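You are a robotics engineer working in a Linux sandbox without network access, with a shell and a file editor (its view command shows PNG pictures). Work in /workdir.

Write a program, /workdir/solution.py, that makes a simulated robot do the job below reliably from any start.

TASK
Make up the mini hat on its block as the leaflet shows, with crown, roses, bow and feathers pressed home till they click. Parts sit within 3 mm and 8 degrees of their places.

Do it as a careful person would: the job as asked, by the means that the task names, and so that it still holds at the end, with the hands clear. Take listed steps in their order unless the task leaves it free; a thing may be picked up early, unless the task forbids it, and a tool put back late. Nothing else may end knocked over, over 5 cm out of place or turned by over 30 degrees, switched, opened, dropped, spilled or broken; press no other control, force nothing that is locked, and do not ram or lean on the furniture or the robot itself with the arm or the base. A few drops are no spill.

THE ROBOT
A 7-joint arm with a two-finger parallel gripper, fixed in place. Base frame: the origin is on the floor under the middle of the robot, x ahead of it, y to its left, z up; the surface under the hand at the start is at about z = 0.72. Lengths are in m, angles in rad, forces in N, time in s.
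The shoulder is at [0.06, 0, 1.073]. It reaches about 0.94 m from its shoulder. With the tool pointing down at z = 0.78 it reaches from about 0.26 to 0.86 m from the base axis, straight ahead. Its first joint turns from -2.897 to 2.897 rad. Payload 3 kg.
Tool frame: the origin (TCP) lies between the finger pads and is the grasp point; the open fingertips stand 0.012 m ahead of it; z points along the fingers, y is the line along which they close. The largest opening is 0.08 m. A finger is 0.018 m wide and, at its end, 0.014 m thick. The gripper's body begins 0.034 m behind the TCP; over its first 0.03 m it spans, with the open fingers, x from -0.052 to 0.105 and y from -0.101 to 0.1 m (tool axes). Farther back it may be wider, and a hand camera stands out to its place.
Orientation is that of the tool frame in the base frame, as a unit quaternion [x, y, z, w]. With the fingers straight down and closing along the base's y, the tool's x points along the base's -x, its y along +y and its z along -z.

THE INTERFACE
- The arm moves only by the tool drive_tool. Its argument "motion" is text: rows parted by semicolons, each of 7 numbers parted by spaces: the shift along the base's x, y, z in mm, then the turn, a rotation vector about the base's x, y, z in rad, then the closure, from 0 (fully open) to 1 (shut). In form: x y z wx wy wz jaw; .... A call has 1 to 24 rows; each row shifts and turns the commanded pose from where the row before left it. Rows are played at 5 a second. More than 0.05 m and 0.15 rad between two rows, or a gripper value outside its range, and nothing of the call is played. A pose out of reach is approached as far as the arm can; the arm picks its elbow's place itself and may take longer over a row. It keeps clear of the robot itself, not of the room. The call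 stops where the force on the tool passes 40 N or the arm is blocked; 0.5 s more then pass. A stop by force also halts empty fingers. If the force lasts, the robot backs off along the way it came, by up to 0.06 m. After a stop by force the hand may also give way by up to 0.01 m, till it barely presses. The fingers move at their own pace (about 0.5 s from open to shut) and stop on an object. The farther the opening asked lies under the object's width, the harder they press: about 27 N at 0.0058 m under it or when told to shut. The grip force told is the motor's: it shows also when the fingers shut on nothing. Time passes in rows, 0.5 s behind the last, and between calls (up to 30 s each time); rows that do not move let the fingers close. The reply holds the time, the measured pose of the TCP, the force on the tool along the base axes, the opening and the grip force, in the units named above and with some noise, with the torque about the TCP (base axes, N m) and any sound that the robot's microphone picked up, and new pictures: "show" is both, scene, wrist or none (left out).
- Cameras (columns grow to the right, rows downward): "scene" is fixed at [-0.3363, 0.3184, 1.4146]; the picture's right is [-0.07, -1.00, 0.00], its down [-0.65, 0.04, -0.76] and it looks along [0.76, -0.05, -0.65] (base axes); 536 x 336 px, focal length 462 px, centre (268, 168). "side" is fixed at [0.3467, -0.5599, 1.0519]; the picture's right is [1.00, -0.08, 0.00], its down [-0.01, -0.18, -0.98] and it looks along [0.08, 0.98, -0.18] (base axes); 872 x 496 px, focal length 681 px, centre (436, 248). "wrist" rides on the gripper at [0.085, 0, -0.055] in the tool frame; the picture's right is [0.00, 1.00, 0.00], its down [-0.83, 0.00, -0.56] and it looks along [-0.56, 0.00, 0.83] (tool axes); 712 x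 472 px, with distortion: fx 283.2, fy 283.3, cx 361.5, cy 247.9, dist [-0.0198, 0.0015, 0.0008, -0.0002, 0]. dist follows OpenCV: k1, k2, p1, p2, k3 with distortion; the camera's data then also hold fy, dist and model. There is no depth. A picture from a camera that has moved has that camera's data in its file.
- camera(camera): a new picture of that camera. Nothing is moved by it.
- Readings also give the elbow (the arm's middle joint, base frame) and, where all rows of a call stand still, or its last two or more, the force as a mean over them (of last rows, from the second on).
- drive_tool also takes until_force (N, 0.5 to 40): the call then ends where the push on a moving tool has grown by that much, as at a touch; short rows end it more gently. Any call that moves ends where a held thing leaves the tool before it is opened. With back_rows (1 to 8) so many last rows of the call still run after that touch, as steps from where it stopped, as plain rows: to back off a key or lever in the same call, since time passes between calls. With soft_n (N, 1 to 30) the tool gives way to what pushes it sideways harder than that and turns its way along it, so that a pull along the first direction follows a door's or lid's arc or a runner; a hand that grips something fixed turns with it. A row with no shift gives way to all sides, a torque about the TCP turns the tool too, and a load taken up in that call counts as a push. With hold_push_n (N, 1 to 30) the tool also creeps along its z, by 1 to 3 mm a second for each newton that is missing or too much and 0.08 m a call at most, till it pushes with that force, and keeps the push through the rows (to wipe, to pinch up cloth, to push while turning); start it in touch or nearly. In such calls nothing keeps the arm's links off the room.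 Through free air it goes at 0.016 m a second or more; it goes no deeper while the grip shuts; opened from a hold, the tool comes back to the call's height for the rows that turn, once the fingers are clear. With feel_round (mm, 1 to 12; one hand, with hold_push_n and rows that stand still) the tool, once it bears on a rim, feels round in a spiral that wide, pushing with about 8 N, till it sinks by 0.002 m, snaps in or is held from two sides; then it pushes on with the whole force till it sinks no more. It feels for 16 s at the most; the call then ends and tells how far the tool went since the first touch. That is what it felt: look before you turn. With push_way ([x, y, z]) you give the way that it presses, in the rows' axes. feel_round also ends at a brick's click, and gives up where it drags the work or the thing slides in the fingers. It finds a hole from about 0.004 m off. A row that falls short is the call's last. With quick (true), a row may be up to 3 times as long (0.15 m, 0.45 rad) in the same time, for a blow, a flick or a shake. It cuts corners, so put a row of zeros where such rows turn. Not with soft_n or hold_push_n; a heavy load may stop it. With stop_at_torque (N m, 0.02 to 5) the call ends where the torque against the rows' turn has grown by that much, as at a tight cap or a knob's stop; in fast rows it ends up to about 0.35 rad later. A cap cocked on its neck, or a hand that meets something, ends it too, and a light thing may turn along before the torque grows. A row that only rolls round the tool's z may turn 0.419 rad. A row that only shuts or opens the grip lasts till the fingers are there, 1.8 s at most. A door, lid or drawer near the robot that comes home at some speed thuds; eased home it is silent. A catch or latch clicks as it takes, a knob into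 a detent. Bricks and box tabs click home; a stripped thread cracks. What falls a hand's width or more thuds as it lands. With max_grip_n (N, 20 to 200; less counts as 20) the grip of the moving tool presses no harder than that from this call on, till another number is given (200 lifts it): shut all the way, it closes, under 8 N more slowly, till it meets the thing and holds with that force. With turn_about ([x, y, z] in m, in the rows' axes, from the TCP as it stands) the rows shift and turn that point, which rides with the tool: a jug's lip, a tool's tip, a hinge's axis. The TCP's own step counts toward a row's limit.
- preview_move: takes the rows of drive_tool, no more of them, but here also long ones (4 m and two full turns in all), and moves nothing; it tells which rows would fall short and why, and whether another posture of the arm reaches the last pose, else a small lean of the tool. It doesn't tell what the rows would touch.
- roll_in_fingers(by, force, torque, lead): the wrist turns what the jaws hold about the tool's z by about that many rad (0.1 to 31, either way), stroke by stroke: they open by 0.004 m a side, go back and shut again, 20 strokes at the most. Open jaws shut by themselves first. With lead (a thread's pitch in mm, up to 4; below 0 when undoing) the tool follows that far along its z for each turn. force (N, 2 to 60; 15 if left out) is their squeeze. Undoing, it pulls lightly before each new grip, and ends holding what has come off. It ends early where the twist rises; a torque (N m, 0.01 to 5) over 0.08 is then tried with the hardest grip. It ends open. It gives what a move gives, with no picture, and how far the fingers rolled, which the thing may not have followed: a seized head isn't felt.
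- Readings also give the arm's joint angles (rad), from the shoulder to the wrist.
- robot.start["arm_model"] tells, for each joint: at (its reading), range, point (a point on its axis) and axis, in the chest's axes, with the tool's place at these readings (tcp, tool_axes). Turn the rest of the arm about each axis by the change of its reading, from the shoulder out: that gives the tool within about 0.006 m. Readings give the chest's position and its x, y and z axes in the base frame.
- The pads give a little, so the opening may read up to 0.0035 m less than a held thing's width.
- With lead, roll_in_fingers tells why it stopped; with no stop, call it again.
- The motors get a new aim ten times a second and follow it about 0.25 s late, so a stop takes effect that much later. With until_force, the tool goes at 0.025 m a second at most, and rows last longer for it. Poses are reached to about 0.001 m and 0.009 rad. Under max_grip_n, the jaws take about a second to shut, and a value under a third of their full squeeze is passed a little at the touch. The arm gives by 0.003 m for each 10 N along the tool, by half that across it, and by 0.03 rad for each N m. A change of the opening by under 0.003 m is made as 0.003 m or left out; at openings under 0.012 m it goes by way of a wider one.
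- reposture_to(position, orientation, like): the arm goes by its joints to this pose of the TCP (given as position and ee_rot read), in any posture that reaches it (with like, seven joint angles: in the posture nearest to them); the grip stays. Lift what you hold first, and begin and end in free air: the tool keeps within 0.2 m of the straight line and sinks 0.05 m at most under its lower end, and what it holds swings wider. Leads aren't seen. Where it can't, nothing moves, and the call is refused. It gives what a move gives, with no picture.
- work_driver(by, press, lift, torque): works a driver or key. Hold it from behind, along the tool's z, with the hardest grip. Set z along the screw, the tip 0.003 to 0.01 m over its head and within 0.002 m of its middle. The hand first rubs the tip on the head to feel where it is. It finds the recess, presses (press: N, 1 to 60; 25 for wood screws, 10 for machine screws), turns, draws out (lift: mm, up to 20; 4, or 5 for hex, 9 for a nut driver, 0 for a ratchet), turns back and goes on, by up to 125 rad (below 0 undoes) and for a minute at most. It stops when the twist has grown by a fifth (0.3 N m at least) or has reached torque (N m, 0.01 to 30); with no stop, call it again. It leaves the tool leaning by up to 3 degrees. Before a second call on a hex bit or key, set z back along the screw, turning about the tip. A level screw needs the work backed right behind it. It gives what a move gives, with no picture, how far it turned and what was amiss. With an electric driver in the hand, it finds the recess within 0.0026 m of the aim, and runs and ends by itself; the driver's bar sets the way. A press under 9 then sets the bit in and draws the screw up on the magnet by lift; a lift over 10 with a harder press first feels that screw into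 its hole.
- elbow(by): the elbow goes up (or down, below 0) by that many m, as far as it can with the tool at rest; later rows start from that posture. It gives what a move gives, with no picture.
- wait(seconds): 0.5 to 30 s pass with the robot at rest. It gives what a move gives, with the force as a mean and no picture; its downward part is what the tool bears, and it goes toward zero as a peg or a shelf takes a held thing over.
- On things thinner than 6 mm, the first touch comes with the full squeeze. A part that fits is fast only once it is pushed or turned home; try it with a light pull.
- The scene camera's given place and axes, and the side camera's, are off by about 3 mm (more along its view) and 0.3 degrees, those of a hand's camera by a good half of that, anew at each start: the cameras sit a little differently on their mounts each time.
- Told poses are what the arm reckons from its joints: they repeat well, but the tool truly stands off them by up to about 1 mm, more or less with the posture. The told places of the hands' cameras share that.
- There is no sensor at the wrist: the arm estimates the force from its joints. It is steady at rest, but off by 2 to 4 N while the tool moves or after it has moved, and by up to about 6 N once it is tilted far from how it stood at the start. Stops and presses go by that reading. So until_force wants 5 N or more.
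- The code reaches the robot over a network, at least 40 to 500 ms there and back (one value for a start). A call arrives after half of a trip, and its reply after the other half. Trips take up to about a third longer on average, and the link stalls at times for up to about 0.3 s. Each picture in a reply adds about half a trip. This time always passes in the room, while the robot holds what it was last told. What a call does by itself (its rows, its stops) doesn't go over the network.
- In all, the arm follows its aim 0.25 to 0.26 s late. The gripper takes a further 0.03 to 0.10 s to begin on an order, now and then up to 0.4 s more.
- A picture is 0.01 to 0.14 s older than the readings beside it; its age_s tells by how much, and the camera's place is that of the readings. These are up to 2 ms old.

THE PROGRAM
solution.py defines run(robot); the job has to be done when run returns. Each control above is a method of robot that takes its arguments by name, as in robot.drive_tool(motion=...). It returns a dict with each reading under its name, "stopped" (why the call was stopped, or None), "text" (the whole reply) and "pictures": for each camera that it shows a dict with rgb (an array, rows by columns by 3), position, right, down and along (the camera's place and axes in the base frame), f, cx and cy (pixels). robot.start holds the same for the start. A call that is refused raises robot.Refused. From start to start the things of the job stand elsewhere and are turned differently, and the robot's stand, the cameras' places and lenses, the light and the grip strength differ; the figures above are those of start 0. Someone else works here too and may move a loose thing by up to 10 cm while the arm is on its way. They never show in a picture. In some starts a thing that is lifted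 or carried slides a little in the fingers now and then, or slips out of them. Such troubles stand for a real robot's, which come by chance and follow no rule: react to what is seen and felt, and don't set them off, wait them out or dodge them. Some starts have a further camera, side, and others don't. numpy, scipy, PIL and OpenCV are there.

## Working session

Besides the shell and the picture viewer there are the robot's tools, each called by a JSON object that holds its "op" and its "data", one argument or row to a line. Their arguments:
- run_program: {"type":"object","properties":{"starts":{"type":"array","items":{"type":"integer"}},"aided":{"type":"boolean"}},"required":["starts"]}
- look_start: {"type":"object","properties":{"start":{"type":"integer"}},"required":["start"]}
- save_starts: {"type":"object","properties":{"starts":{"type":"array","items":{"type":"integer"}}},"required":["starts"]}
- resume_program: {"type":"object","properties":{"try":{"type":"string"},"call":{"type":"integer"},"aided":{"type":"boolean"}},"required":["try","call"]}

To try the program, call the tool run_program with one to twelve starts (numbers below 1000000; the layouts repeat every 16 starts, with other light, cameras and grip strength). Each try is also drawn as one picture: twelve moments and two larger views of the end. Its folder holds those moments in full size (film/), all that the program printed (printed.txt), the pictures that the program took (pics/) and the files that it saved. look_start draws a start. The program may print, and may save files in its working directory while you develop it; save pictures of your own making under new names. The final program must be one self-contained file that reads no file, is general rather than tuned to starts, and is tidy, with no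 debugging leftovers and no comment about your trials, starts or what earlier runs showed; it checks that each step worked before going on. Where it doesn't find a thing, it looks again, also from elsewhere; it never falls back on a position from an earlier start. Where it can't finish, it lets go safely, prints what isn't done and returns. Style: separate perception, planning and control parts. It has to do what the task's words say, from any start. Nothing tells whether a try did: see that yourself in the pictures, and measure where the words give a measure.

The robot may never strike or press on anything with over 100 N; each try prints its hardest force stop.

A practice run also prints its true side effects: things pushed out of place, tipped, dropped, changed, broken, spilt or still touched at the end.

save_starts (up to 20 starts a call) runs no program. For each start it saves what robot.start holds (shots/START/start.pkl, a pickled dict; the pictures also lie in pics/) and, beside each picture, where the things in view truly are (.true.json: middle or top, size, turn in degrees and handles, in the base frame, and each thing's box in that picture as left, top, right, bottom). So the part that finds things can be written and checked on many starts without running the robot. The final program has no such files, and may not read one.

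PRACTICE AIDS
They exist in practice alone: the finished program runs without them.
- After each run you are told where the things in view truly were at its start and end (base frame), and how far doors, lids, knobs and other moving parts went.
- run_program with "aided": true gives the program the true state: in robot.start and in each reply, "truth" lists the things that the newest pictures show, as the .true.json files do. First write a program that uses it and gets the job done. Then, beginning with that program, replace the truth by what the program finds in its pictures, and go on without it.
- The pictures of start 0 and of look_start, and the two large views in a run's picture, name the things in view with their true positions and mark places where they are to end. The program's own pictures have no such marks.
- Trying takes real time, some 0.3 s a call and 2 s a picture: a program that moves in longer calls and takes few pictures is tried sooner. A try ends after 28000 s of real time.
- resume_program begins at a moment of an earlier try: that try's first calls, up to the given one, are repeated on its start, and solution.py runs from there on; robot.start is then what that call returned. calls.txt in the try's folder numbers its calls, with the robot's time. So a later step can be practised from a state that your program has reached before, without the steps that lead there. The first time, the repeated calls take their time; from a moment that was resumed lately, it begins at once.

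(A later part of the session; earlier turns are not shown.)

View /workdir/tmp/m_scene0.png

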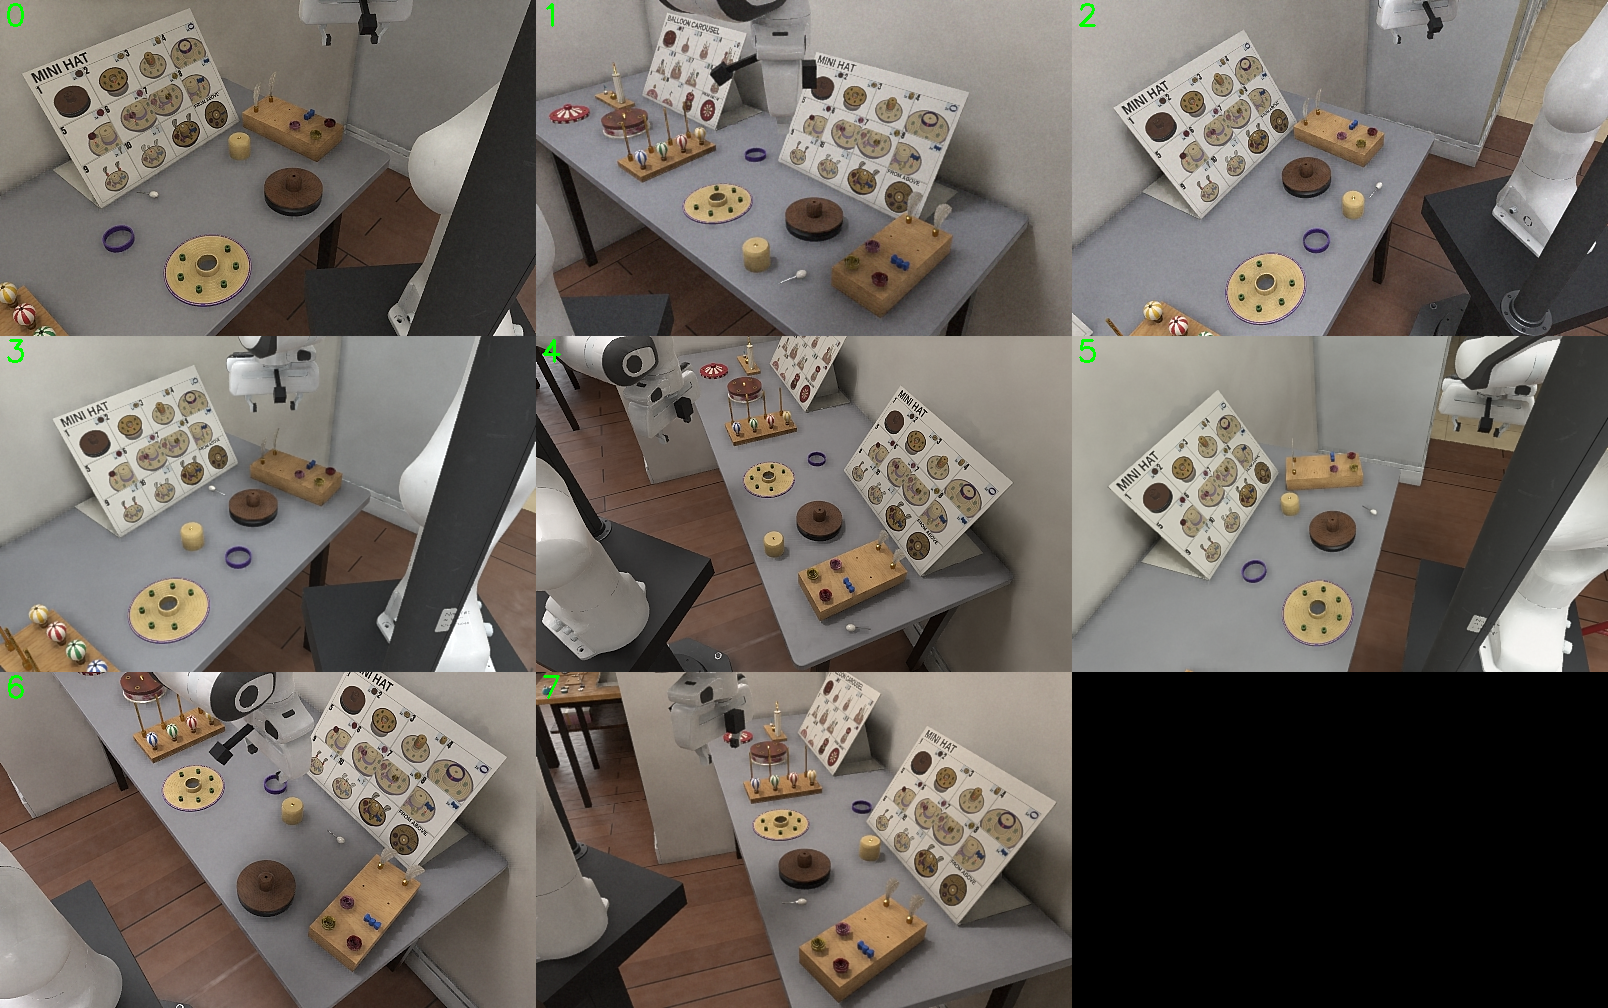

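View /workdir/tmp/m_scene1.png

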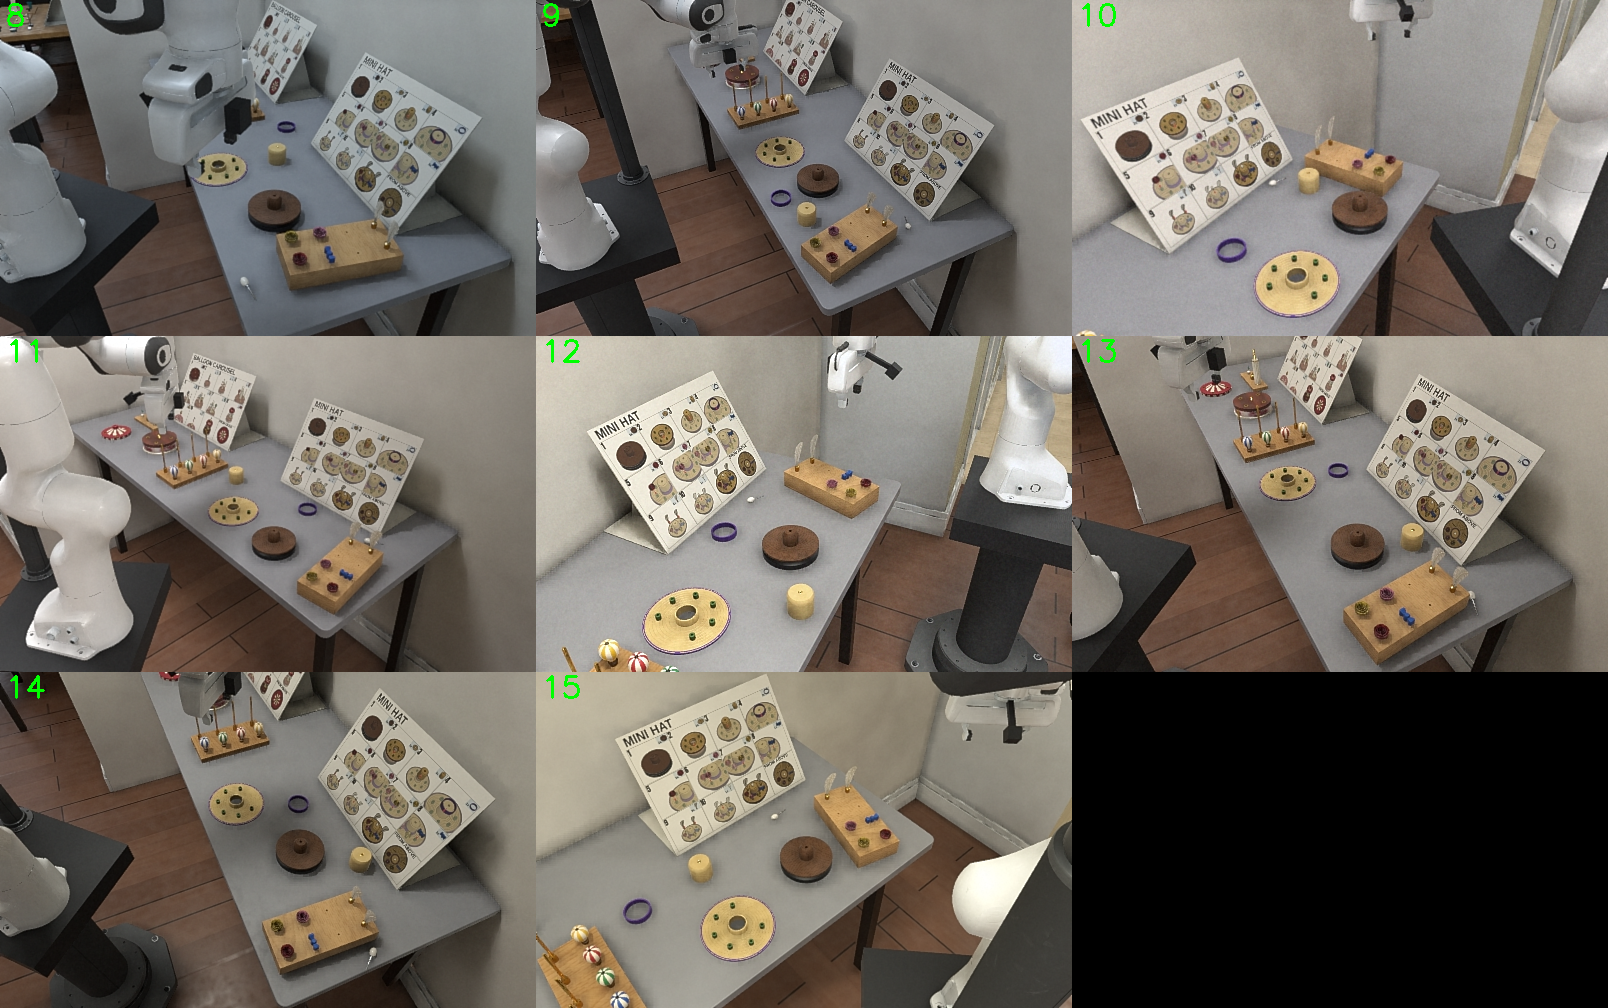

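View /workdir/tmp/m_side0.png

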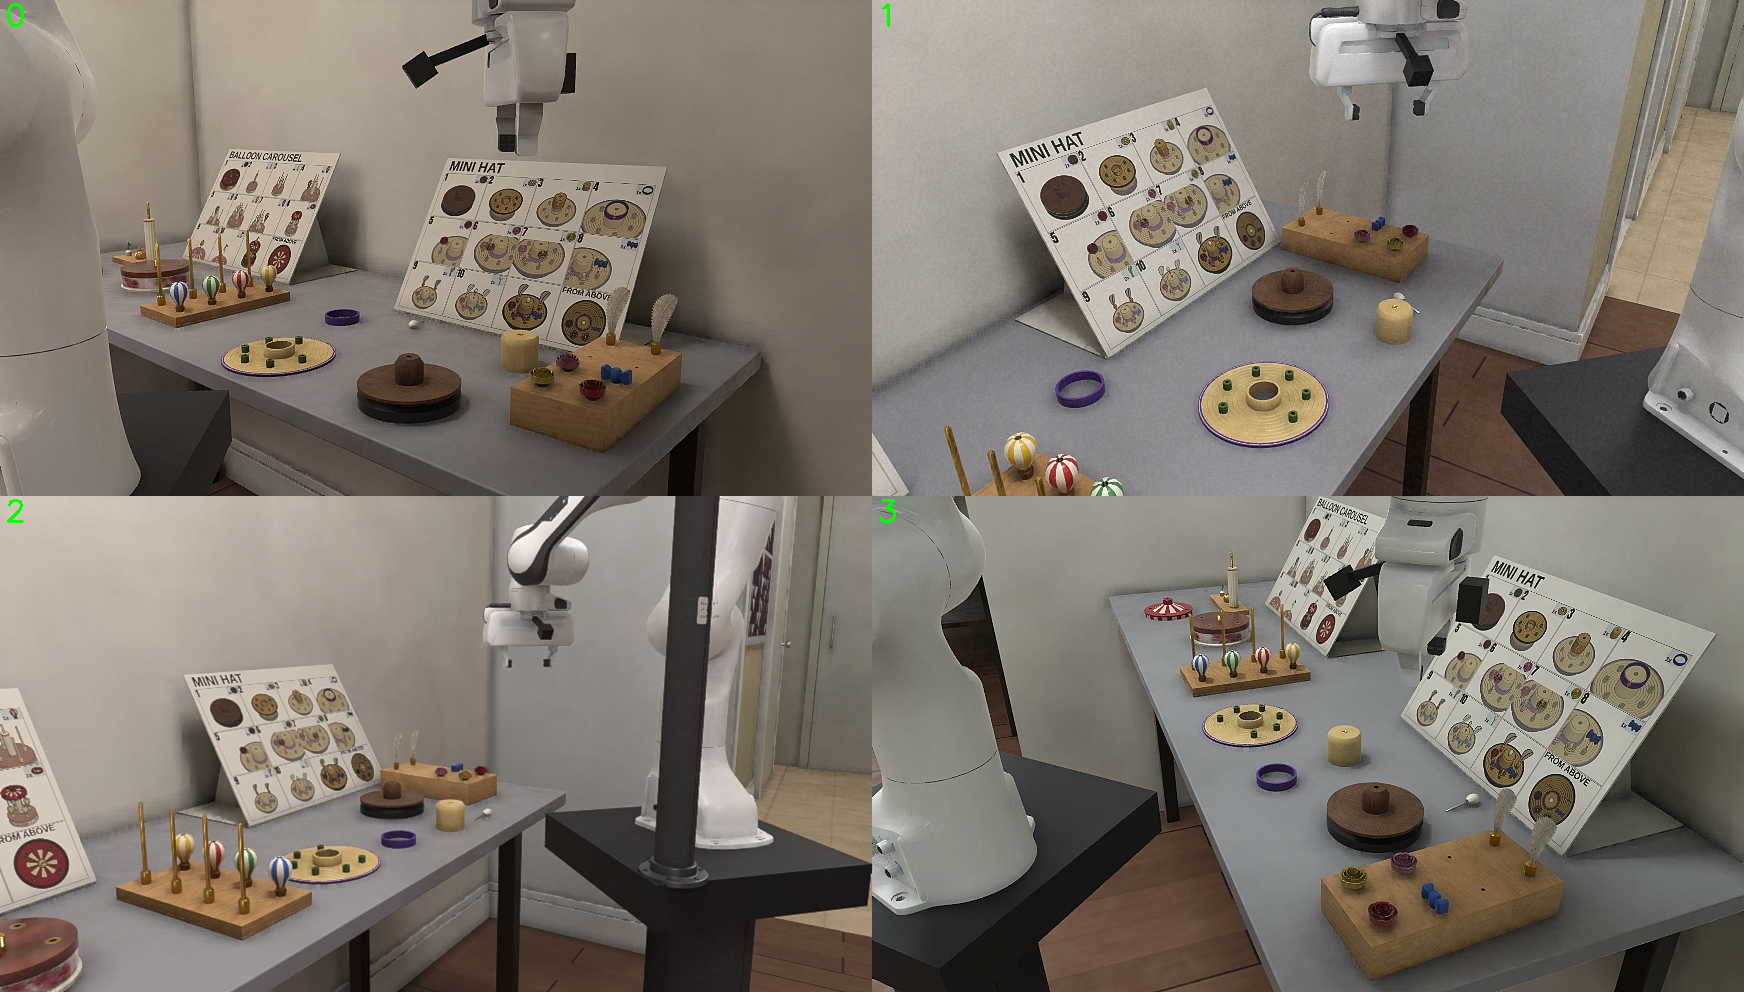

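```bash
cd /workdir; cat > base.py <<'E'
import numpy as np, cv2, pickle
from scipy.spatial.transform import Rotation as Rot
def tool_R(yaw=0.0, pitch=0.0):
    return Rot.from_euler('z',yaw)*Rot.from_euler('y',-pitch)*Rot.from_quat([0,1,0,0])
class Arm:
    def __init__(s, robot):
        s.r=robot; s.last=robot.start; s.jaw=0.0
    @property
    def p(s): return np.array(s.last['position'],float)
    @property
    def R(s): return Rot.from_quat(s.last['ee_rot'])
    def go(s,p,R=None,jaw=None,step=0.045,show=None,hold=0,**k):
        if R is None: R=s.R
        if jaw is not None: s.jaw=jaw
        d=np.array(p)-s.p; w=(R*s.R.inv()).as_rotvec()
        n=int(max(1,np.ceil(np.linalg.norm(d)/step),np.ceil(np.linalg.norm(w)/0.14)))
        rows=[list(d*1000/n)+list(w/n)+[s.jaw]]*n+[[0]*6+[s.jaw]]*hold
        while rows:
            part,rows=rows[:24],rows[24:]
            kw=dict(k)
            if show and not rows: kw['show']=show
            s.last=s.r.drive_tool(motion=';'.join(' '.join('%.4f'%v for v in r) for r in part),**kw)
            if s.last['stopped']: break
        print('go',np.round(p,4),'->',s.last['position'],s.last['ft_force'],s.last['finger_gap'],s.last['stopped'])
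        return s.last
E
cat base.py > solution.py; cat >> solution.py <<'E'
def run(robot):
    a=Arm(robot)
    # leaflet of start 6
    b0=np.array([0.7465,0.04,0.72]); up=np.array([np.sin(0.47),0,np.cos(0.47)]); n=np.array([-np.cos(0.47),0,np.sin(0.47)])
    R=tool_R(0,0.35)
    for v in (0.23,0.145,0.06):
        for u in (0.15,0.05,-0.05,-0.15):
            tgt=b0+up*v+np.array([0,u,0])
            dirn=R.apply([-0.40,0,0.916])
            dirn=R.apply([-0.56,0,0.83])
            cam=tgt-dirn*0.15
            p=cam-R.apply([0.085,0,-0.055])
            r=a.go(p,R,show='wrist',hold=2)
    print(r['text'])
E
```

```text
(no output)
```

{"op": "run_program", "data": {
  "starts": [6],
  "aided": true
}}

```text
start 6: the program ran to its end; ended at 24 s after 12 calls; force stops 0; side effects: none; picture: runs/002_start6/film.png
truly, at the start (base frame, m): hat block middle [0.457, -0.017, 0.749], turned 89.0 degrees; straw hat brim middle [0.483, 0.339, 0.729], turned 60.0 degrees; hat band middle [0.658, 0.221, 0.726], turned -73.0 degrees; pearl hatpin middle [0.673, 0.005, 0.725], turned 5.0 degrees; straw hat crown middle [0.629, 0.115, 0.743], turned -92.0 degrees; hat feather middle [0.672, -0.139, 0.799], turned -78.0 degrees; hat rose middle [0.507, -0.228, 0.769], turned -78.0 degrees; hat rose middle [0.554, -0.157, 0.769], turned -78.0 degrees; hat rose middle [0.495, -0.169, 0.769], turned -78.0 degrees; hat bow middle [0.566, -0.215, 0.768], turned -78.0 degrees; hat feather middle [0.685, -0.198, 0.799], turned -78.0 degrees; mini hat leaflet middle [0.843, 0.04, 0.853], turned -91.0 degrees; trimmings block middle [0.589, -0.18, 0.742], turned -78.0 degrees
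truly, at the end (base frame, m): hat block middle [0.457, -0.017, 0.749], turned 89.0 degrees; straw hat brim middle [0.483, 0.339, 0.729], turned 60.0 degrees; hat band middle [0.658, 0.221, 0.726], turned -73.0 degrees; pearl hatpin middle [0.673, 0.005, 0.725], turned 5.0 degrees; straw hat crown middle [0.629, 0.115, 0.743], turned -92.0 degrees; hat feather middle [0.672, -0.139, 0.799], turned -78.0 degrees; hat rose middle [0.507, -0.228, 0.769], turned -78.0 degrees; hat rose middle [0.554, -0.157, 0.769], turned -78.0 degrees; hat rose middle [0.495, -0.169, 0.769], turned -78.0 degrees; hat bow middle [0.566, -0.215, 0.768], turned -78.0 degrees; hat feather middle [0.685, -0.198, 0.799], turned -78.0 degrees; mini hat leaflet middle [0.843, 0.04, 0.853], turned -91.0 degrees; trimmings block middle [0.589, -0.18, 0.742], turned -78.0 degrees
go [0.8278 0.19   0.9907] -> [0.8277, 0.1898, 0.9906] [-1.0, 1.7, 0.0] 0.08 None
go [0.8278 0.09   0.9907] -> [0.8273, 0.0901, 0.991] [-1.0, 0.9, -0.7] 0.08 None
go [ 0.8278 -0.01    0.9907] -> [0.8284, -0.0108, 0.9902] [1.0, 1.9, 0.4] 0.08 None
go [ 0.8278 -0.11    0.9907] -> [0.8276, -0.1098, 0.991] [-0.8, -0.7, -1.0] 0.08 None
go [0.7893 0.19   0.9149] -> [0.7893, 0.1903, 0.9143] [-0.5, -0.1, -0.6] 0.08 None
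go [0.7893 0.09   0.9149] -> [0.7893, 0.0899, 0.9153] [-0.3, 2.1, 0.8] 0.08 None
go [ 0.7893 -0.01    0.9149] -> [0.7892, -0.0102, 0.9148] [-1.9, 0.6, -1.0] 0.08 None
go [ 0.7893 -0.11    0.9149] -> [0.7896, -0.1099, 0.9152] [0.0, 0.6, -0.9] 0.08 None
go [0.7508 0.19   0.8391] -> [0.7506, 0.1896, 0.839] [-0.3, 0.6, 0.4] 0.08 None
go [0.7508 0.09   0.8391] -> [0.7512, 0.0898, 0.8385] [-0.2, 2.2, -0.9] 0.08 None
go [ 0.7508 -0.01    0.8391] -> [0.7508, -0.01, 0.8395] [-0.2, 3.1, 0.1] 0.08 None
go [ 0.7508 -0.11    0.8391] -> [0.7508, -0.1096, 0.8387] [0.3, 2.6, 0.5] 0.08 None
t: 23.4
position: [0.7508, -0.1096, 0.8387]
ee_rot: [0.0, 0.985, 0.001, 0.173]
ft_force: [0.3, 2.6, 0.5]
mean force: [-0.08, 2.51, -0.23]
ft_torque: [-0.41, 0.2, 0.08]
finger_gap: 0.08
finger_force: 0.1
joint angles: [-0.276, 0.667, 0.119, 1.868, -0.023, 0.269, -0.176]
elbow: [0.313, -0.062, 1.2709]
joints allow a turn about the tool's z of: [2.967, -4.189]
chest position: [-0.0001, 0.0, 1.073]
chest axes: [[1.0, -0.0001, 0.0], [0.0001, 1.0, 0.0], [0.0, 0.0, 1.0]]
```

```bash
cd /workdir; ls runs/002_start6 runs/002_start6/pics | head -70; cat runs/002_start6/calls.txt | cut -c1-200 | head -5; cat > tmp/rect.py <<'E'
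import cv2, json, numpy as np, glob
b0=np.array([0.7465,0.04,0.72]); up=np.array([np.sin(0.47),0,np.cos(0.47)])
ims=[]
fs=sorted(glob.glob('runs/002_start6/pics/*_wrist.png'))
print(fs)
for f in fs[-12:]:
    im=cv2.imread(f)[::-1,::-1]
    ims.append(im[60:420,130:560])
for r in range(3):
    cv2.imwrite(f'tmp/leaf{r}.png',cv2.resize(np.vstack([np.hstack(ims[r*4:r*4+2]),np.hstack(ims[r*4+2:r*4+4])]),None,fx=1.8,fy=1.8,interpolation=cv2.INTER_CUBIC))
E
python3 tmp/rect.py
```

```text
runs/002_start6:
calls.txt
film
film.png
pics
printed.txt
solution.py

runs/002_start6/pics:
000_scene.json
000_scene.png
000_side.json
000_side.png
000_wrist.json
000_wrist.png
001_wrist.json
001_wrist.png
002_wrist.json
002_wrist.png
003_wrist.json
003_wrist.png
005_wrist.json
005_wrist.png
006_wrist.json
006_wrist.png
007_wrist.json
007_wrist.png
009_wrist.json
009_wrist.png
010_wrist.json
010_wrist.png
011_wrist.json
011_wrist.png
013_wrist.json
013_wrist.png
014_wrist.json
014_wrist.png
015_wrist.json
015_wrist.png
1 2.4 s drive_tool
2 4.2 s drive_tool
3 6.0 s drive_tool
4 7.8 s drive_tool
5 10.3 s drive_tool
['runs/002_start6/pics/000_wrist.png', 'runs/002_start6/pics/001_wrist.png', 'runs/002_start6/pics/002_wrist.png', 'runs/002_start6/pics/003_wrist.png', 'runs/002_start6/pics/005_wrist.png', 'runs/002_start6/pics/006_wrist.png', 'runs/002_start6/pics/007_wrist.png', 'runs/002_start6/pics/009_wrist.png', 'runs/002_start6/pics/010_wrist.png', 'runs/002_start6/pics/011_wrist.png', 'runs/002_start6/pics/013_wrist.png', 'runs/002_start6/pics/014_wrist.png', 'runs/002_start6/pics/015_wrist.png']
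```

View /workdir/tmp/leaf0.png

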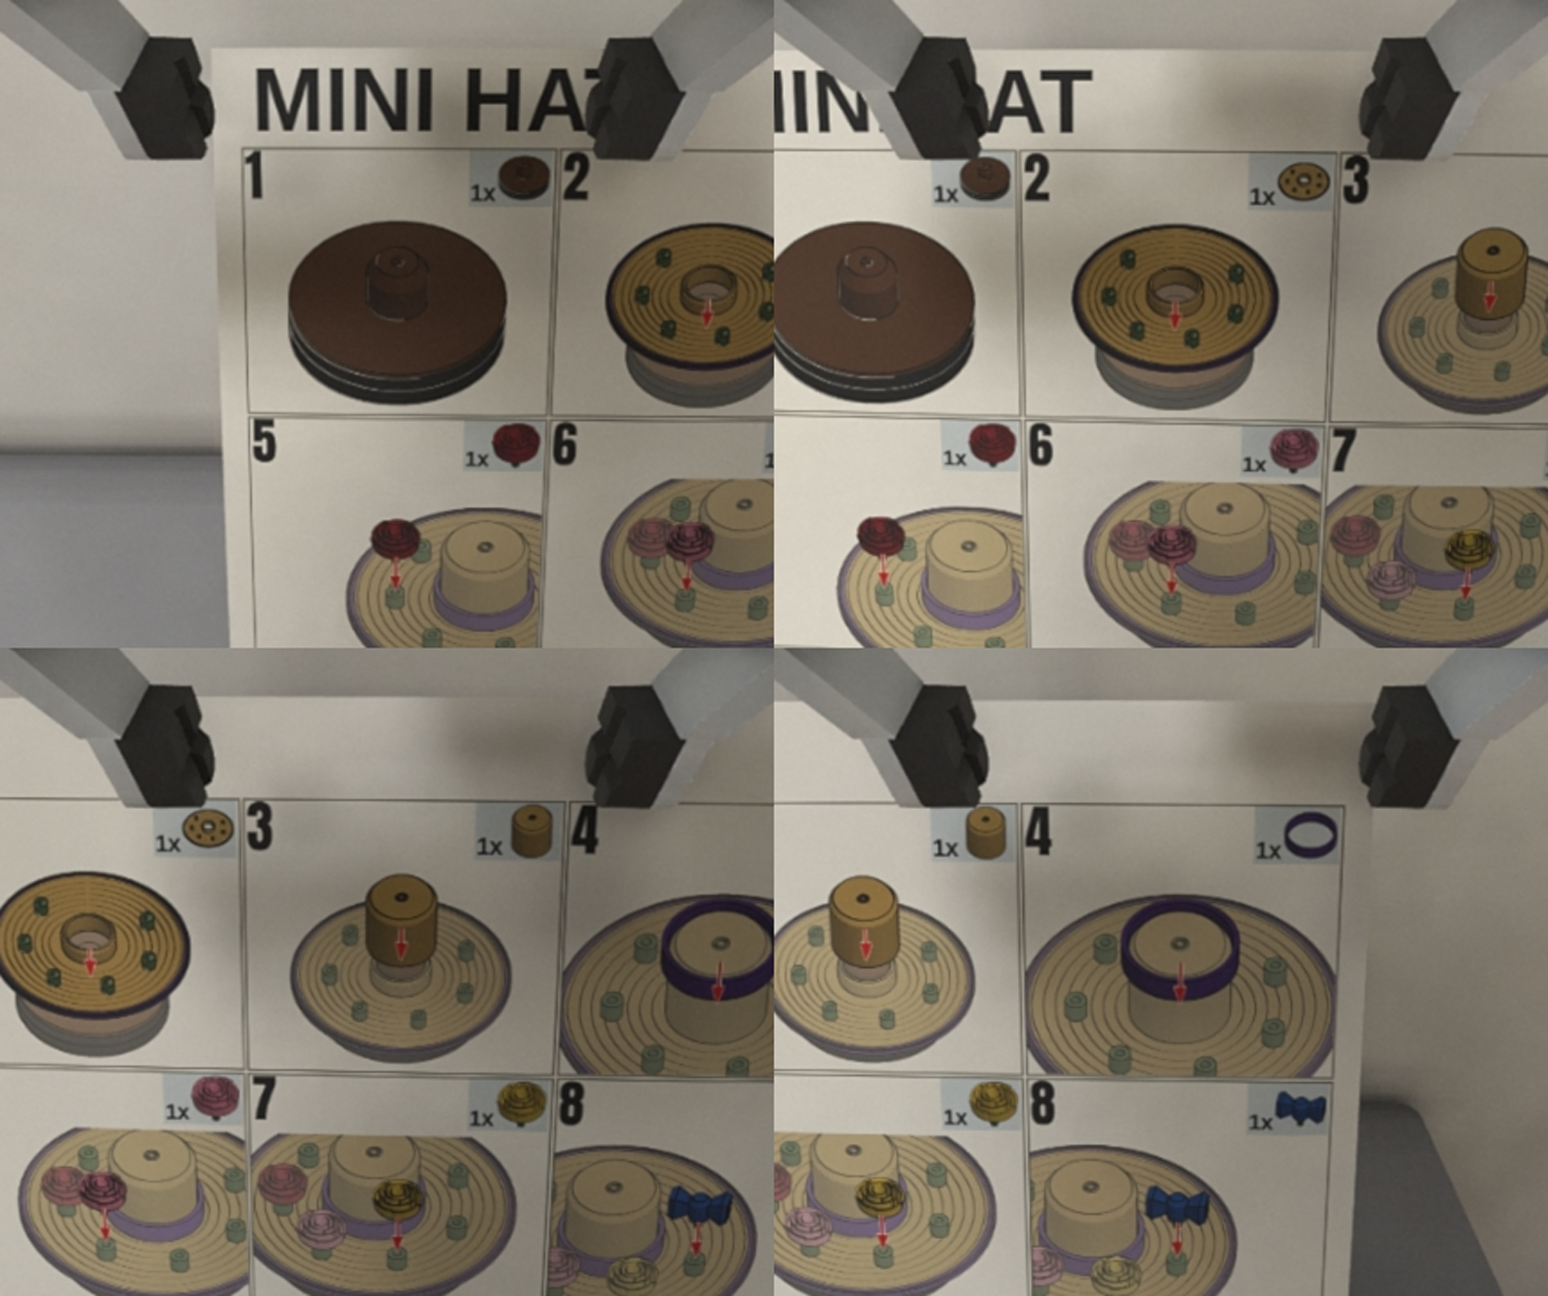

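View /workdir/tmp/leaf1.png

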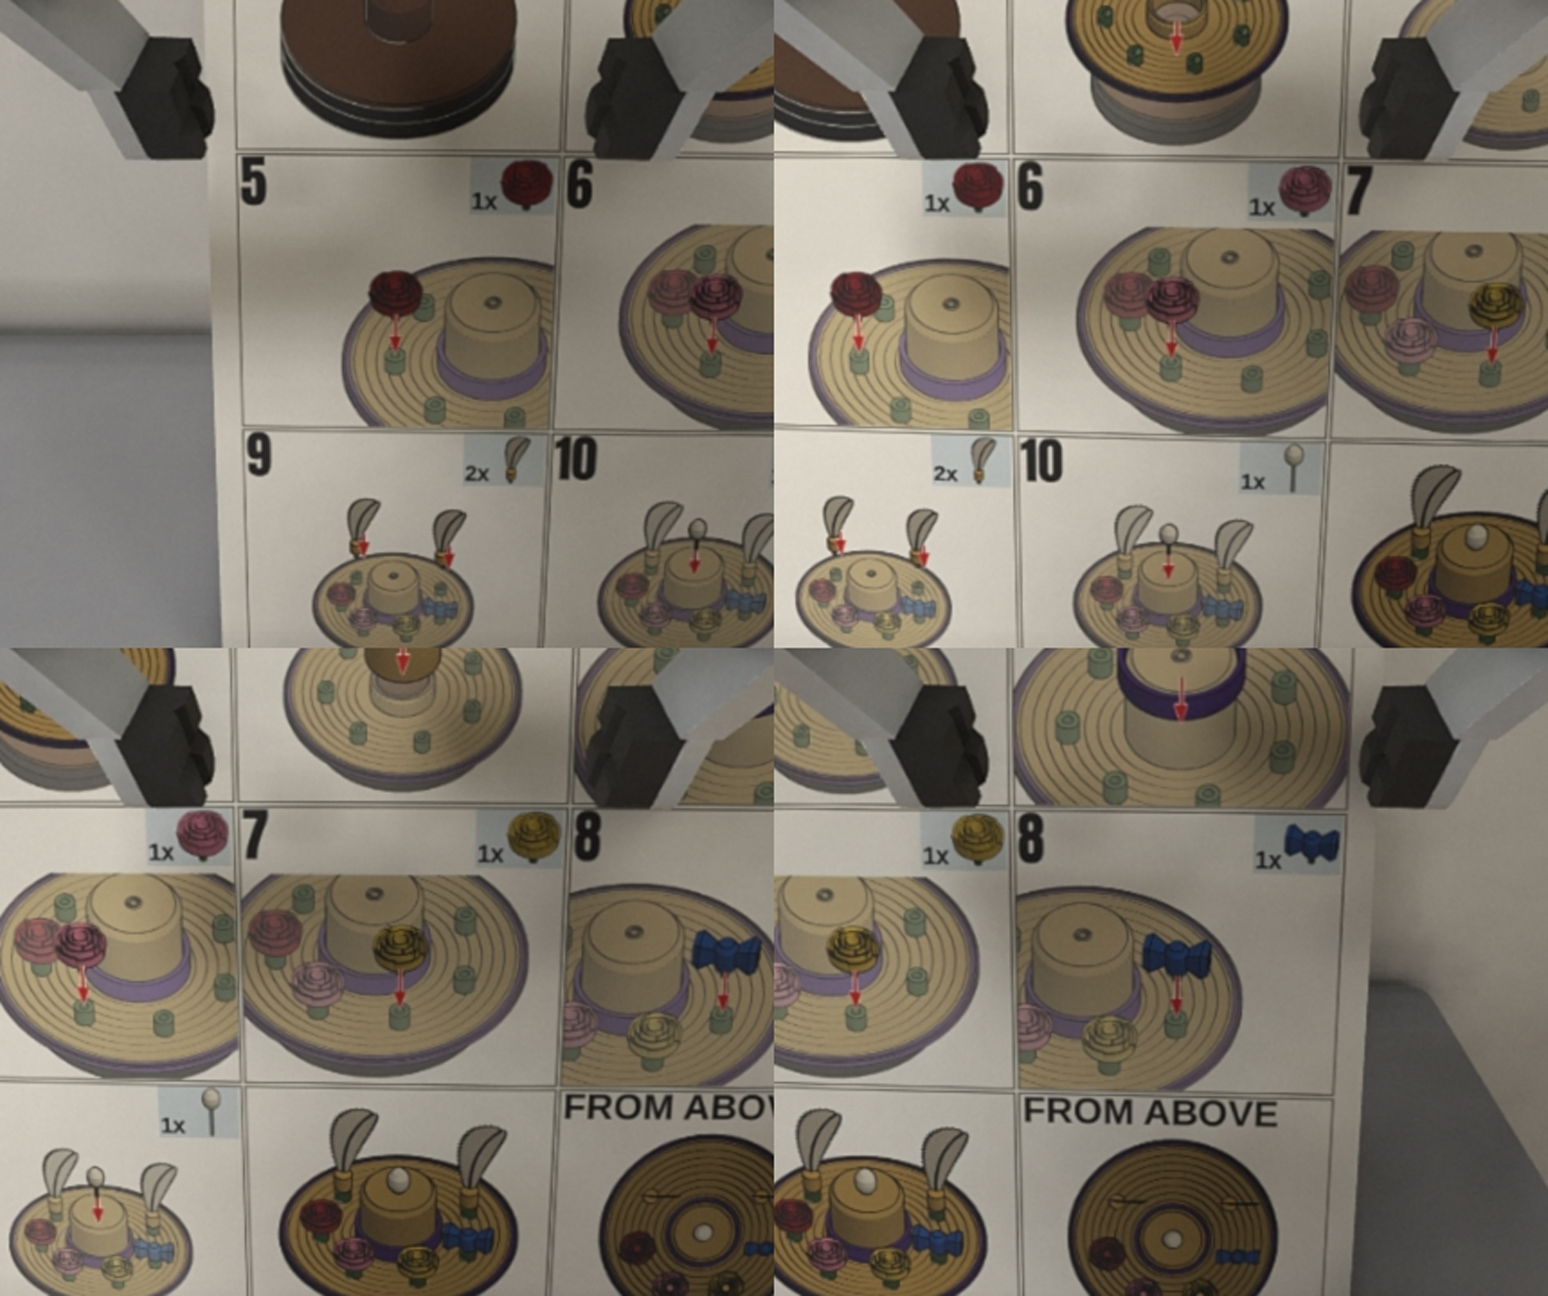

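View /workdir/tmp/leaf2.png

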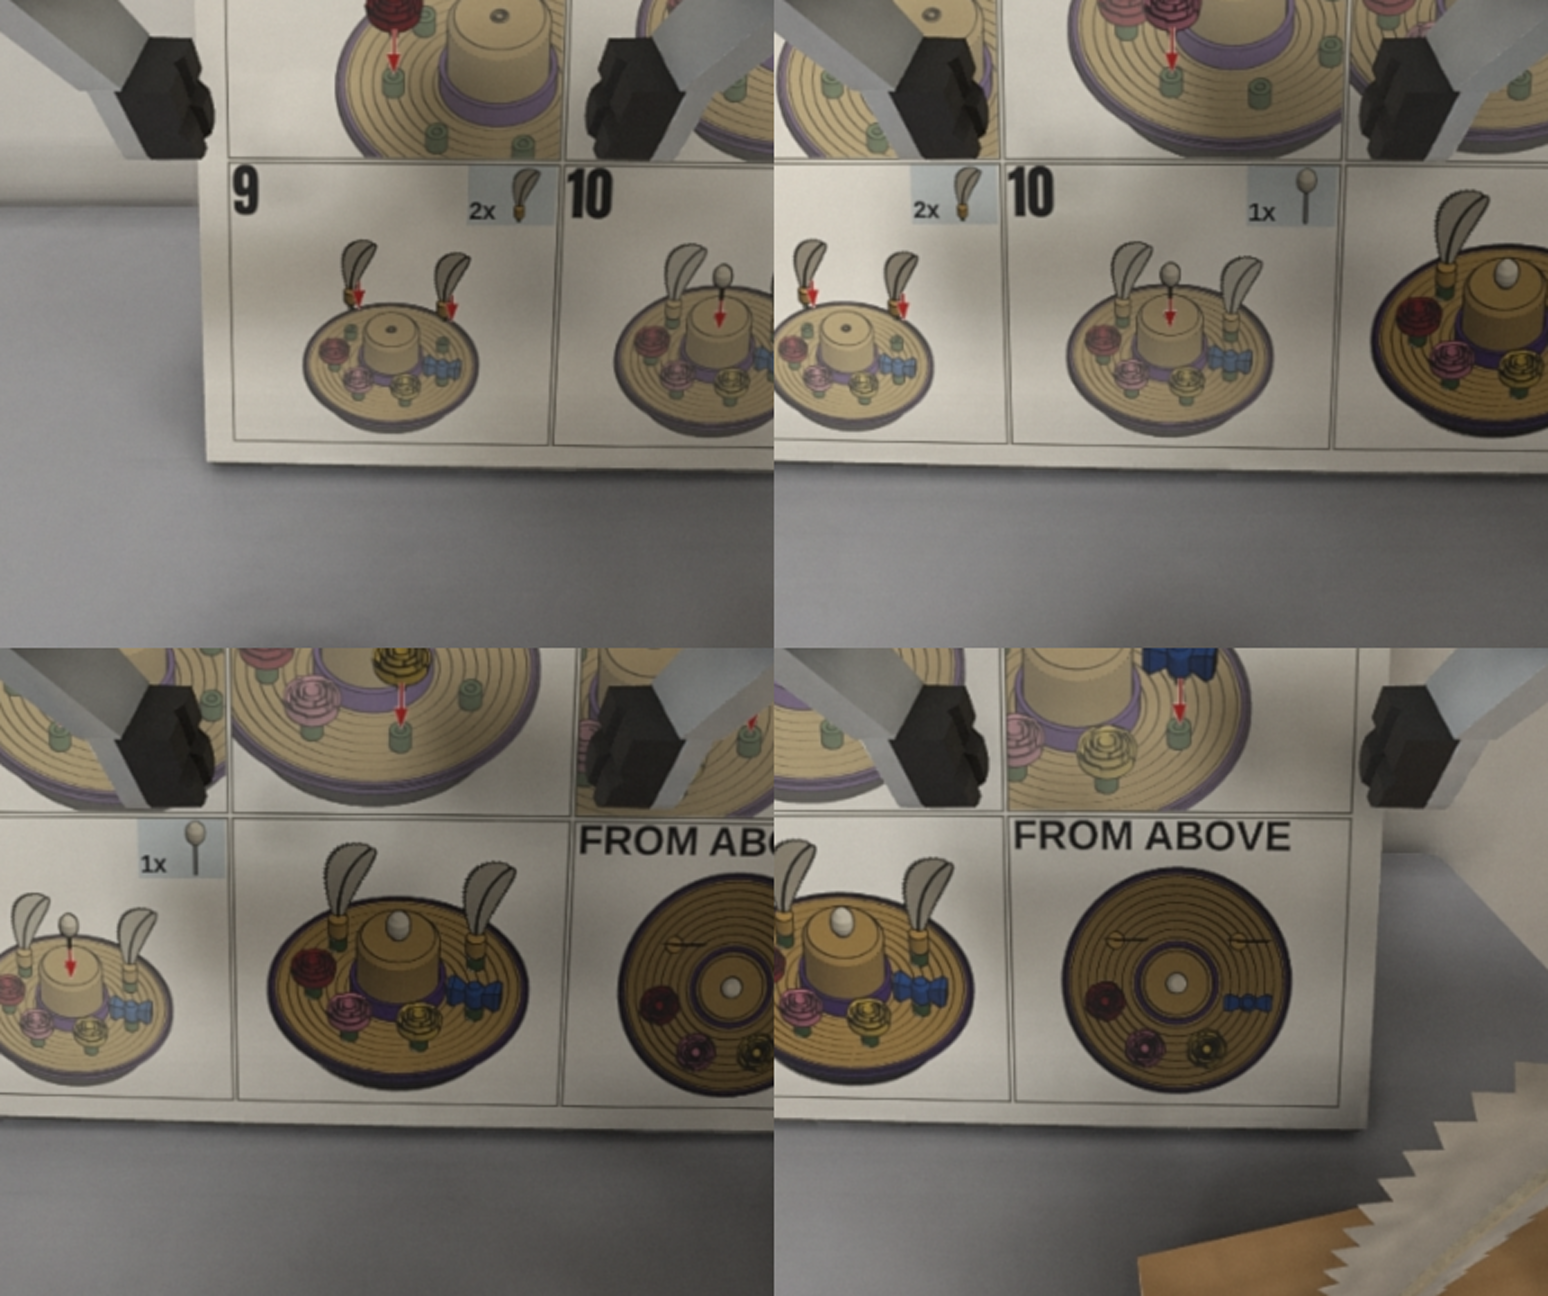

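```bash
cd /workdir; cat base.py > solution.py; cat >> solution.py <<'E'
def view(a,tgt,yaw,pitch,dist,name,store):
    R=tool_R(yaw,pitch)
    cam=np.array(tgt)-R.apply([-0.56,0,0.83])*dist
    p=cam-R.apply([0.085,0,-0.055])
    if np.linalg.norm(p[:2]-a.p[:2])>0.1: 
        a.go([a.p[0],a.p[1],max(a.p[2],0.9)]); a.go([p[0],p[1],0.9],R)
    r=a.go(p,R,show='wrist',hold=2)
    store.append((name,r['pictures']['wrist'],r['position'],r['ee_rot'],r.get('truth')))
def run(robot):
    a=Arm(robot); S=[]
    print(robot.start['truth'])
    for name,t in (('block',[0.457,-0.017,0.76]),('brim',[0.483,0.339,0.73]),('band',[0.658,0.221,0.726]),('crown',[0.629,0.115,0.75]),('pin',[0.673,0.005,0.725]),('roses',[0.53,-0.19,0.775])):
        d={'block':0.13,'brim':0.13,'band':0.10,'crown':0.11,'pin':0.10,'roses':0.11}[name]
        for yaw,pitch in ((0,0),(0.9,0),(-0.9,0)):
            view(a,t,yaw,pitch,d,name,S)
        if name in('block','brim','roses'):
            view(a,t,0,-0.6,d,name,S)
    view(a,[0.678,-0.17,0.79],0,0.0,0.16,'feather',S)
    view(a,[0.678,-0.17,0.79],0,0.5,0.16,'feather',S)
    view(a,[0.678,-0.17,0.79],0.9,0.4,0.16,'feather',S)
    view(a,[0.678,-0.17,0.79],-0.9,0.4,0.16,'feather',S)
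    a.go([0.6,0,0.95],tool_R(0,0))
    for j in (0.3,0.6,0.85,1.0):
        r=a.go(a.p,jaw=j,hold=3,show='wrist'); S.append(('jaw',r['pictures']['wrist'],r['position'],r['ee_rot'],r['finger_gap']))
    robot.camera(camera='side')
    pickle.dump(S,open('close6.pkl','wb'))
E
```

```text
(no output)
```

{"op": "run_program", "data": {
  "starts": [6],
  "aided": true
}}

```text
start 6: the program ran to its end; ended at 95 s after 43 calls; force stops 0; side effects: none; picture: runs/003_start6/film.png
truly, at the start (base frame, m): hat block middle [0.457, -0.017, 0.749], turned 89.0 degrees; straw hat brim middle [0.483, 0.339, 0.729], turned 60.0 degrees; hat band middle [0.658, 0.221, 0.726], turned -73.0 degrees; pearl hatpin middle [0.673, 0.005, 0.725], turned 5.0 degrees; straw hat crown middle [0.629, 0.115, 0.743], turned -92.0 degrees; hat feather middle [0.672, -0.139, 0.799], turned -78.0 degrees; hat rose middle [0.507, -0.228, 0.769], turned -78.0 degrees; hat rose middle [0.554, -0.157, 0.769], turned -78.0 degrees; hat rose middle [0.495, -0.169, 0.769], turned -78.0 degrees; hat bow middle [0.566, -0.215, 0.768], turned -78.0 degrees; hat feather middle [0.685, -0.198, 0.799], turned -78.0 degrees; mini hat leaflet middle [0.843, 0.04, 0.853], turned -91.0 degrees; trimmings block middle [0.589, -0.18, 0.742], turned -78.0 degrees
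truly, at the end (base frame, m): hat block middle [0.457, -0.017, 0.749], turned 89.0 degrees; straw hat brim middle [0.483, 0.339, 0.729], turned 60.0 degrees; hat band middle [0.658, 0.221, 0.726], turned -73.0 degrees; pearl hatpin middle [0.673, 0.005, 0.725], turned 5.0 degrees; straw hat crown middle [0.619, 0.069, 0.743], turned -131.0 degrees; hat feather middle [0.672, -0.139, 0.799], turned -78.0 degrees; hat rose middle [0.507, -0.227, 0.769], turned -78.0 degrees; hat rose middle [0.553, -0.157, 0.769], turned -78.0 degrees; hat rose middle [0.495, -0.169, 0.769], turned -78.0 degrees; hat bow middle [0.566, -0.215, 0.768], turned -87.0 degrees; hat feather middle [0.685, -0.198, 0.799], turned -78.0 degrees; trimmings block middle [0.589, -0.18, 0.742], turned -78.0 degrees; mini hat leaflet middle [0.843, 0.04, 0.853], turned -91.0 degrees
 0.3389, 0.8998] [-1.0, 0.2, -1.6] 0.08 None
go [0.687 0.221 0.9  ] -> [0.6872, 0.2208, 0.9006] [-0.5, 0.1, -0.6] 0.08 None
go [0.687 0.221 0.754] -> [0.6866, 0.2211, 0.7535] [-0.5, -0.3, 0.0] 0.08 None
go [0.676  0.2437 0.754 ] -> [0.676, 0.2441, 0.7543] [-1.3, 0.7, 0.5] 0.08 None
go [0.676  0.1983 0.754 ] -> [0.6764, 0.1985, 0.7537] [-0.1, 0.9, 0.1] 0.08 None
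go [0.6524 0.115  0.7863] -> [0.6522, 0.1153, 0.7867] [0.6, 1.1, -1.2] 0.08 None
go [0.6435 0.1333 0.7863] -> [0.6438, 0.1335, 0.7867] [-1.2, 0.4, -1.2] 0.08 None
go [0.6435 0.0967 0.7863] -> [0.6441, 0.0968, 0.7862] [-0.3, 0.3, 0.0] 0.08 None
go [0.6441 0.0968 0.9   ] -> [0.6436, 0.0967, 0.8999] [-0.2, 1.1, -0.3] 0.08 None
go [0.702 0.005 0.9  ] -> [0.7015, 0.0056, 0.8999] [-0.8, 0.9, -0.4] 0.08 None
go [0.702 0.005 0.753] -> [0.7024, 0.0044, 0.7533] [0.1, 0.9, -0.9] 0.08 None
go [0.691  0.0277 0.753 ] -> [0.6908, 0.0275, 0.7532] [-1.2, 1.0, -0.7] 0.08 None
go [ 0.691  -0.0177  0.753 ] -> [0.6911, -0.0177, 0.7533] [-1.5, 2.0, 0.3] 0.08 None
go [ 0.6911 -0.0177  0.9   ] -> [0.6904, -0.0177, 0.8998] [-1.4, 0.7, -2.6] 0.08 None
go [ 0.5534 -0.19    0.9   ] -> [0.5536, -0.1895, 0.9005] [-0.3, 1.1, -1.9] 0.08 None
go [ 0.5534 -0.19    0.8113] -> [0.5533, -0.1901, 0.8111] [-0.7, 0.1, -0.5] 0.08 None
go [ 0.5445 -0.1717  0.8113] -> [0.5446, -0.1719, 0.8105] [0.4, 0.5, -0.7] 0.08 None
go [ 0.5445 -0.2083  0.8113] -> [0.5441, -0.2086, 0.8117] [-1.9, 1.3, 0.5] 0.08 None
go [ 0.5698 -0.19    0.7917] -> [0.5699, -0.1903, 0.792] [-1.0, -1.1, -0.1] 0.08 None
go [ 0.5699 -0.1903  0.9   ] -> [0.5698, -0.1904, 0.901] [-1.7, 0.9, -1.6] 0.08 None
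go [ 0.6734 -0.17    0.9   ] -> [0.6739, -0.1697, 0.8989] [-1.3, 0.4, 0.6] 0.08 None
go [ 0.6734 -0.17    0.8678] -> [0.6731, -0.1698, 0.8682] [-0.5, 1.0, -2.1] 0.08 None
go [ 0.6367 -0.17    0.8561] -> [0.6371, -0.1705, 0.8558] [-1.4, 0.4, -0.7] 0.08 None
go [ 0.6565 -0.1971  0.8599] -> [0.6569, -0.1974, 0.86] [-2.8, 1.9, -1.5] 0.08 None
go [ 0.6565 -0.1429  0.8599] -> [0.6568, -0.1421, 0.8605] [0.0, 1.8, -0.9] 0.08 None
go [0.6  0.   0.95] -> [0.5995, 0.0005, 0.9501] [-0.7, -1.0, -1.3] 0.08 None
go [5.995e-01 5.000e-04 9.501e-01] -> [0.5993, -0.0002, 0.9501] [-0.5, -1.2, -0.6] 0.0559 None
go [ 5.993e-01 -2.000e-04  9.501e-01] -> [0.5993, -0.0002, 0.9502] [-0.5, -1.0, -0.5] 0.032 None
go [ 5.993e-01 -2.000e-04  9.502e-01] -> [0.5993, -0.0002, 0.9502] [-0.5, -1.1, -0.5] 0.012 None
go [ 5.993e-01 -2.000e-04  9.502e-01] -> [0.5993, -0.0002, 0.9502] [-0.5, -1.1, -0.6] 0.0 None
```

```bash
cd /workdir; ls runs/003_start6; head -c 1500 runs/003_start6/printed.txt; cat > tmp/v.py <<'E'
import pickle, cv2, numpy as np
S=pickle.load(open('runs/003_start6/close6.pkl','rb'))
def crop(i,w=190,h=170,k=2):
    im=S[i][1]['rgb'][::-1,::-1,::-1]
    cx,cy=350,224
    c=im[cy-h:cy+h,cx-w:cx+w].astype(np.float32)
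    c=(255*(c/255)**0.75).astype(np.uint8)
    return cv2.resize(c,None,fx=k,fy=k,interpolation=cv2.INTER_CUBIC)
for i,s in enumerate(S): print(i,s[0])
cv2.imwrite('tmp/a.png',np.vstack([np.hstack([crop(0),crop(3)]),np.hstack([crop(4),crop(7)])]))
cv2.imwrite('tmp/b.png',np.vstack([np.hstack([crop(i,110,100,2.4) for i in (8,11,12)]),np.hstack([crop(i,110,100,2.4) for i in (14,15,16)])]))
cv2.imwrite('tmp/c.png',np.vstack([np.hstack([crop(17),crop(18)]),np.hstack([crop(22),crop(23)])]))
E
python3 tmp/v.py | tr '\n' ' '
```

```text
calls.txt
close6.pkl
film
film.png
pics
printed.txt
solution.py
[{'name': 'hat block', 'centre': [0.457, -0.017, 0.749], 'size': [0.124, 0.124, 0.058], 'yaw': 89.0, 'tilt': 0, 'foot_top_z': [0.72, 0.778]}, {'name': 'straw hat brim', 'centre': [0.483, 0.339, 0.729], 'size': [0.16, 0.16, 0.018], 'yaw': 60.0, 'tilt': 0, 'foot_top_z': [0.72, 0.738]}, {'name': 'hat band', 'centre': [0.658, 0.221, 0.726], 'size': [0.058, 0.058, 0.013], 'yaw': -73.0, 'tilt': 0, 'foot_top_z': [0.72, 0.733]}, {'name': 'pearl hatpin', 'centre': [0.673, 0.005, 0.725], 'size': [0.015, 0.015, 0.055], 'yaw': 5.0, 'tilt': 82, 'foot_top_z': [0.712, 0.738]}, {'name': 'straw hat crown', 'centre': [0.629, 0.115, 0.743], 'size': [0.051, 0.051, 0.046], 'yaw': -92.0, 'tilt': 0, 'foot_top_z': [0.72, 0.766]}, {'name': 'hat feather', 'centre': [0.672, -0.139, 0.799], 'size': [0.033, 0.012, 0.089], 'yaw': -78.0, 'tilt': 0, 'foot_top_z': [0.755, 0.844]}, {'name': 'hat rose', 'centre': [0.507, -0.228, 0.769], 'size': [0.027, 0.027, 0.028], 'yaw': -78.0, 'tilt': 0, 'foot_top_z': [0.755, 0.783]}, {'name': 'hat rose', 'centre': [0.554, -0.157, 0.769], 'size': [0.027, 0.027, 0.028], 'yaw': -78.0, 'tilt': 0, 'foot_top_z': [0.755, 0.783]}, {'name': 'hat rose', 'centre': [0.495, -0.169, 0.769],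 'size': [0.027, 0.027, 0.028], 'yaw': -78.0, 'tilt': 0, 'foot_top_z': [0.755, 0.783]}, {'name': 'hat bow', 'centre': [0.566, -0.215, 0.768], 'size': [0.033, 0.012, 0.026], 'yaw': -78.0, 'tilt': 0, 'foot_top_z': [0.755, 0.781]}, {'name': 'hat feather', 'centre': [0.685, -0.198, 0.799], 'size': [0.0330 block 1 block 2 block 3 block 4 brim 5 brim 6 brim 7 brim 8 band 9 band 10 band 11 crown 12 crown 13 crown 14 pin 15 pin 16 pin 17 roses 18 roses 19 roses 20 roses 21 feather 22 feather 23 feather 24 feather 25 jaw 26 jaw 27 jaw 28 jaw 
```

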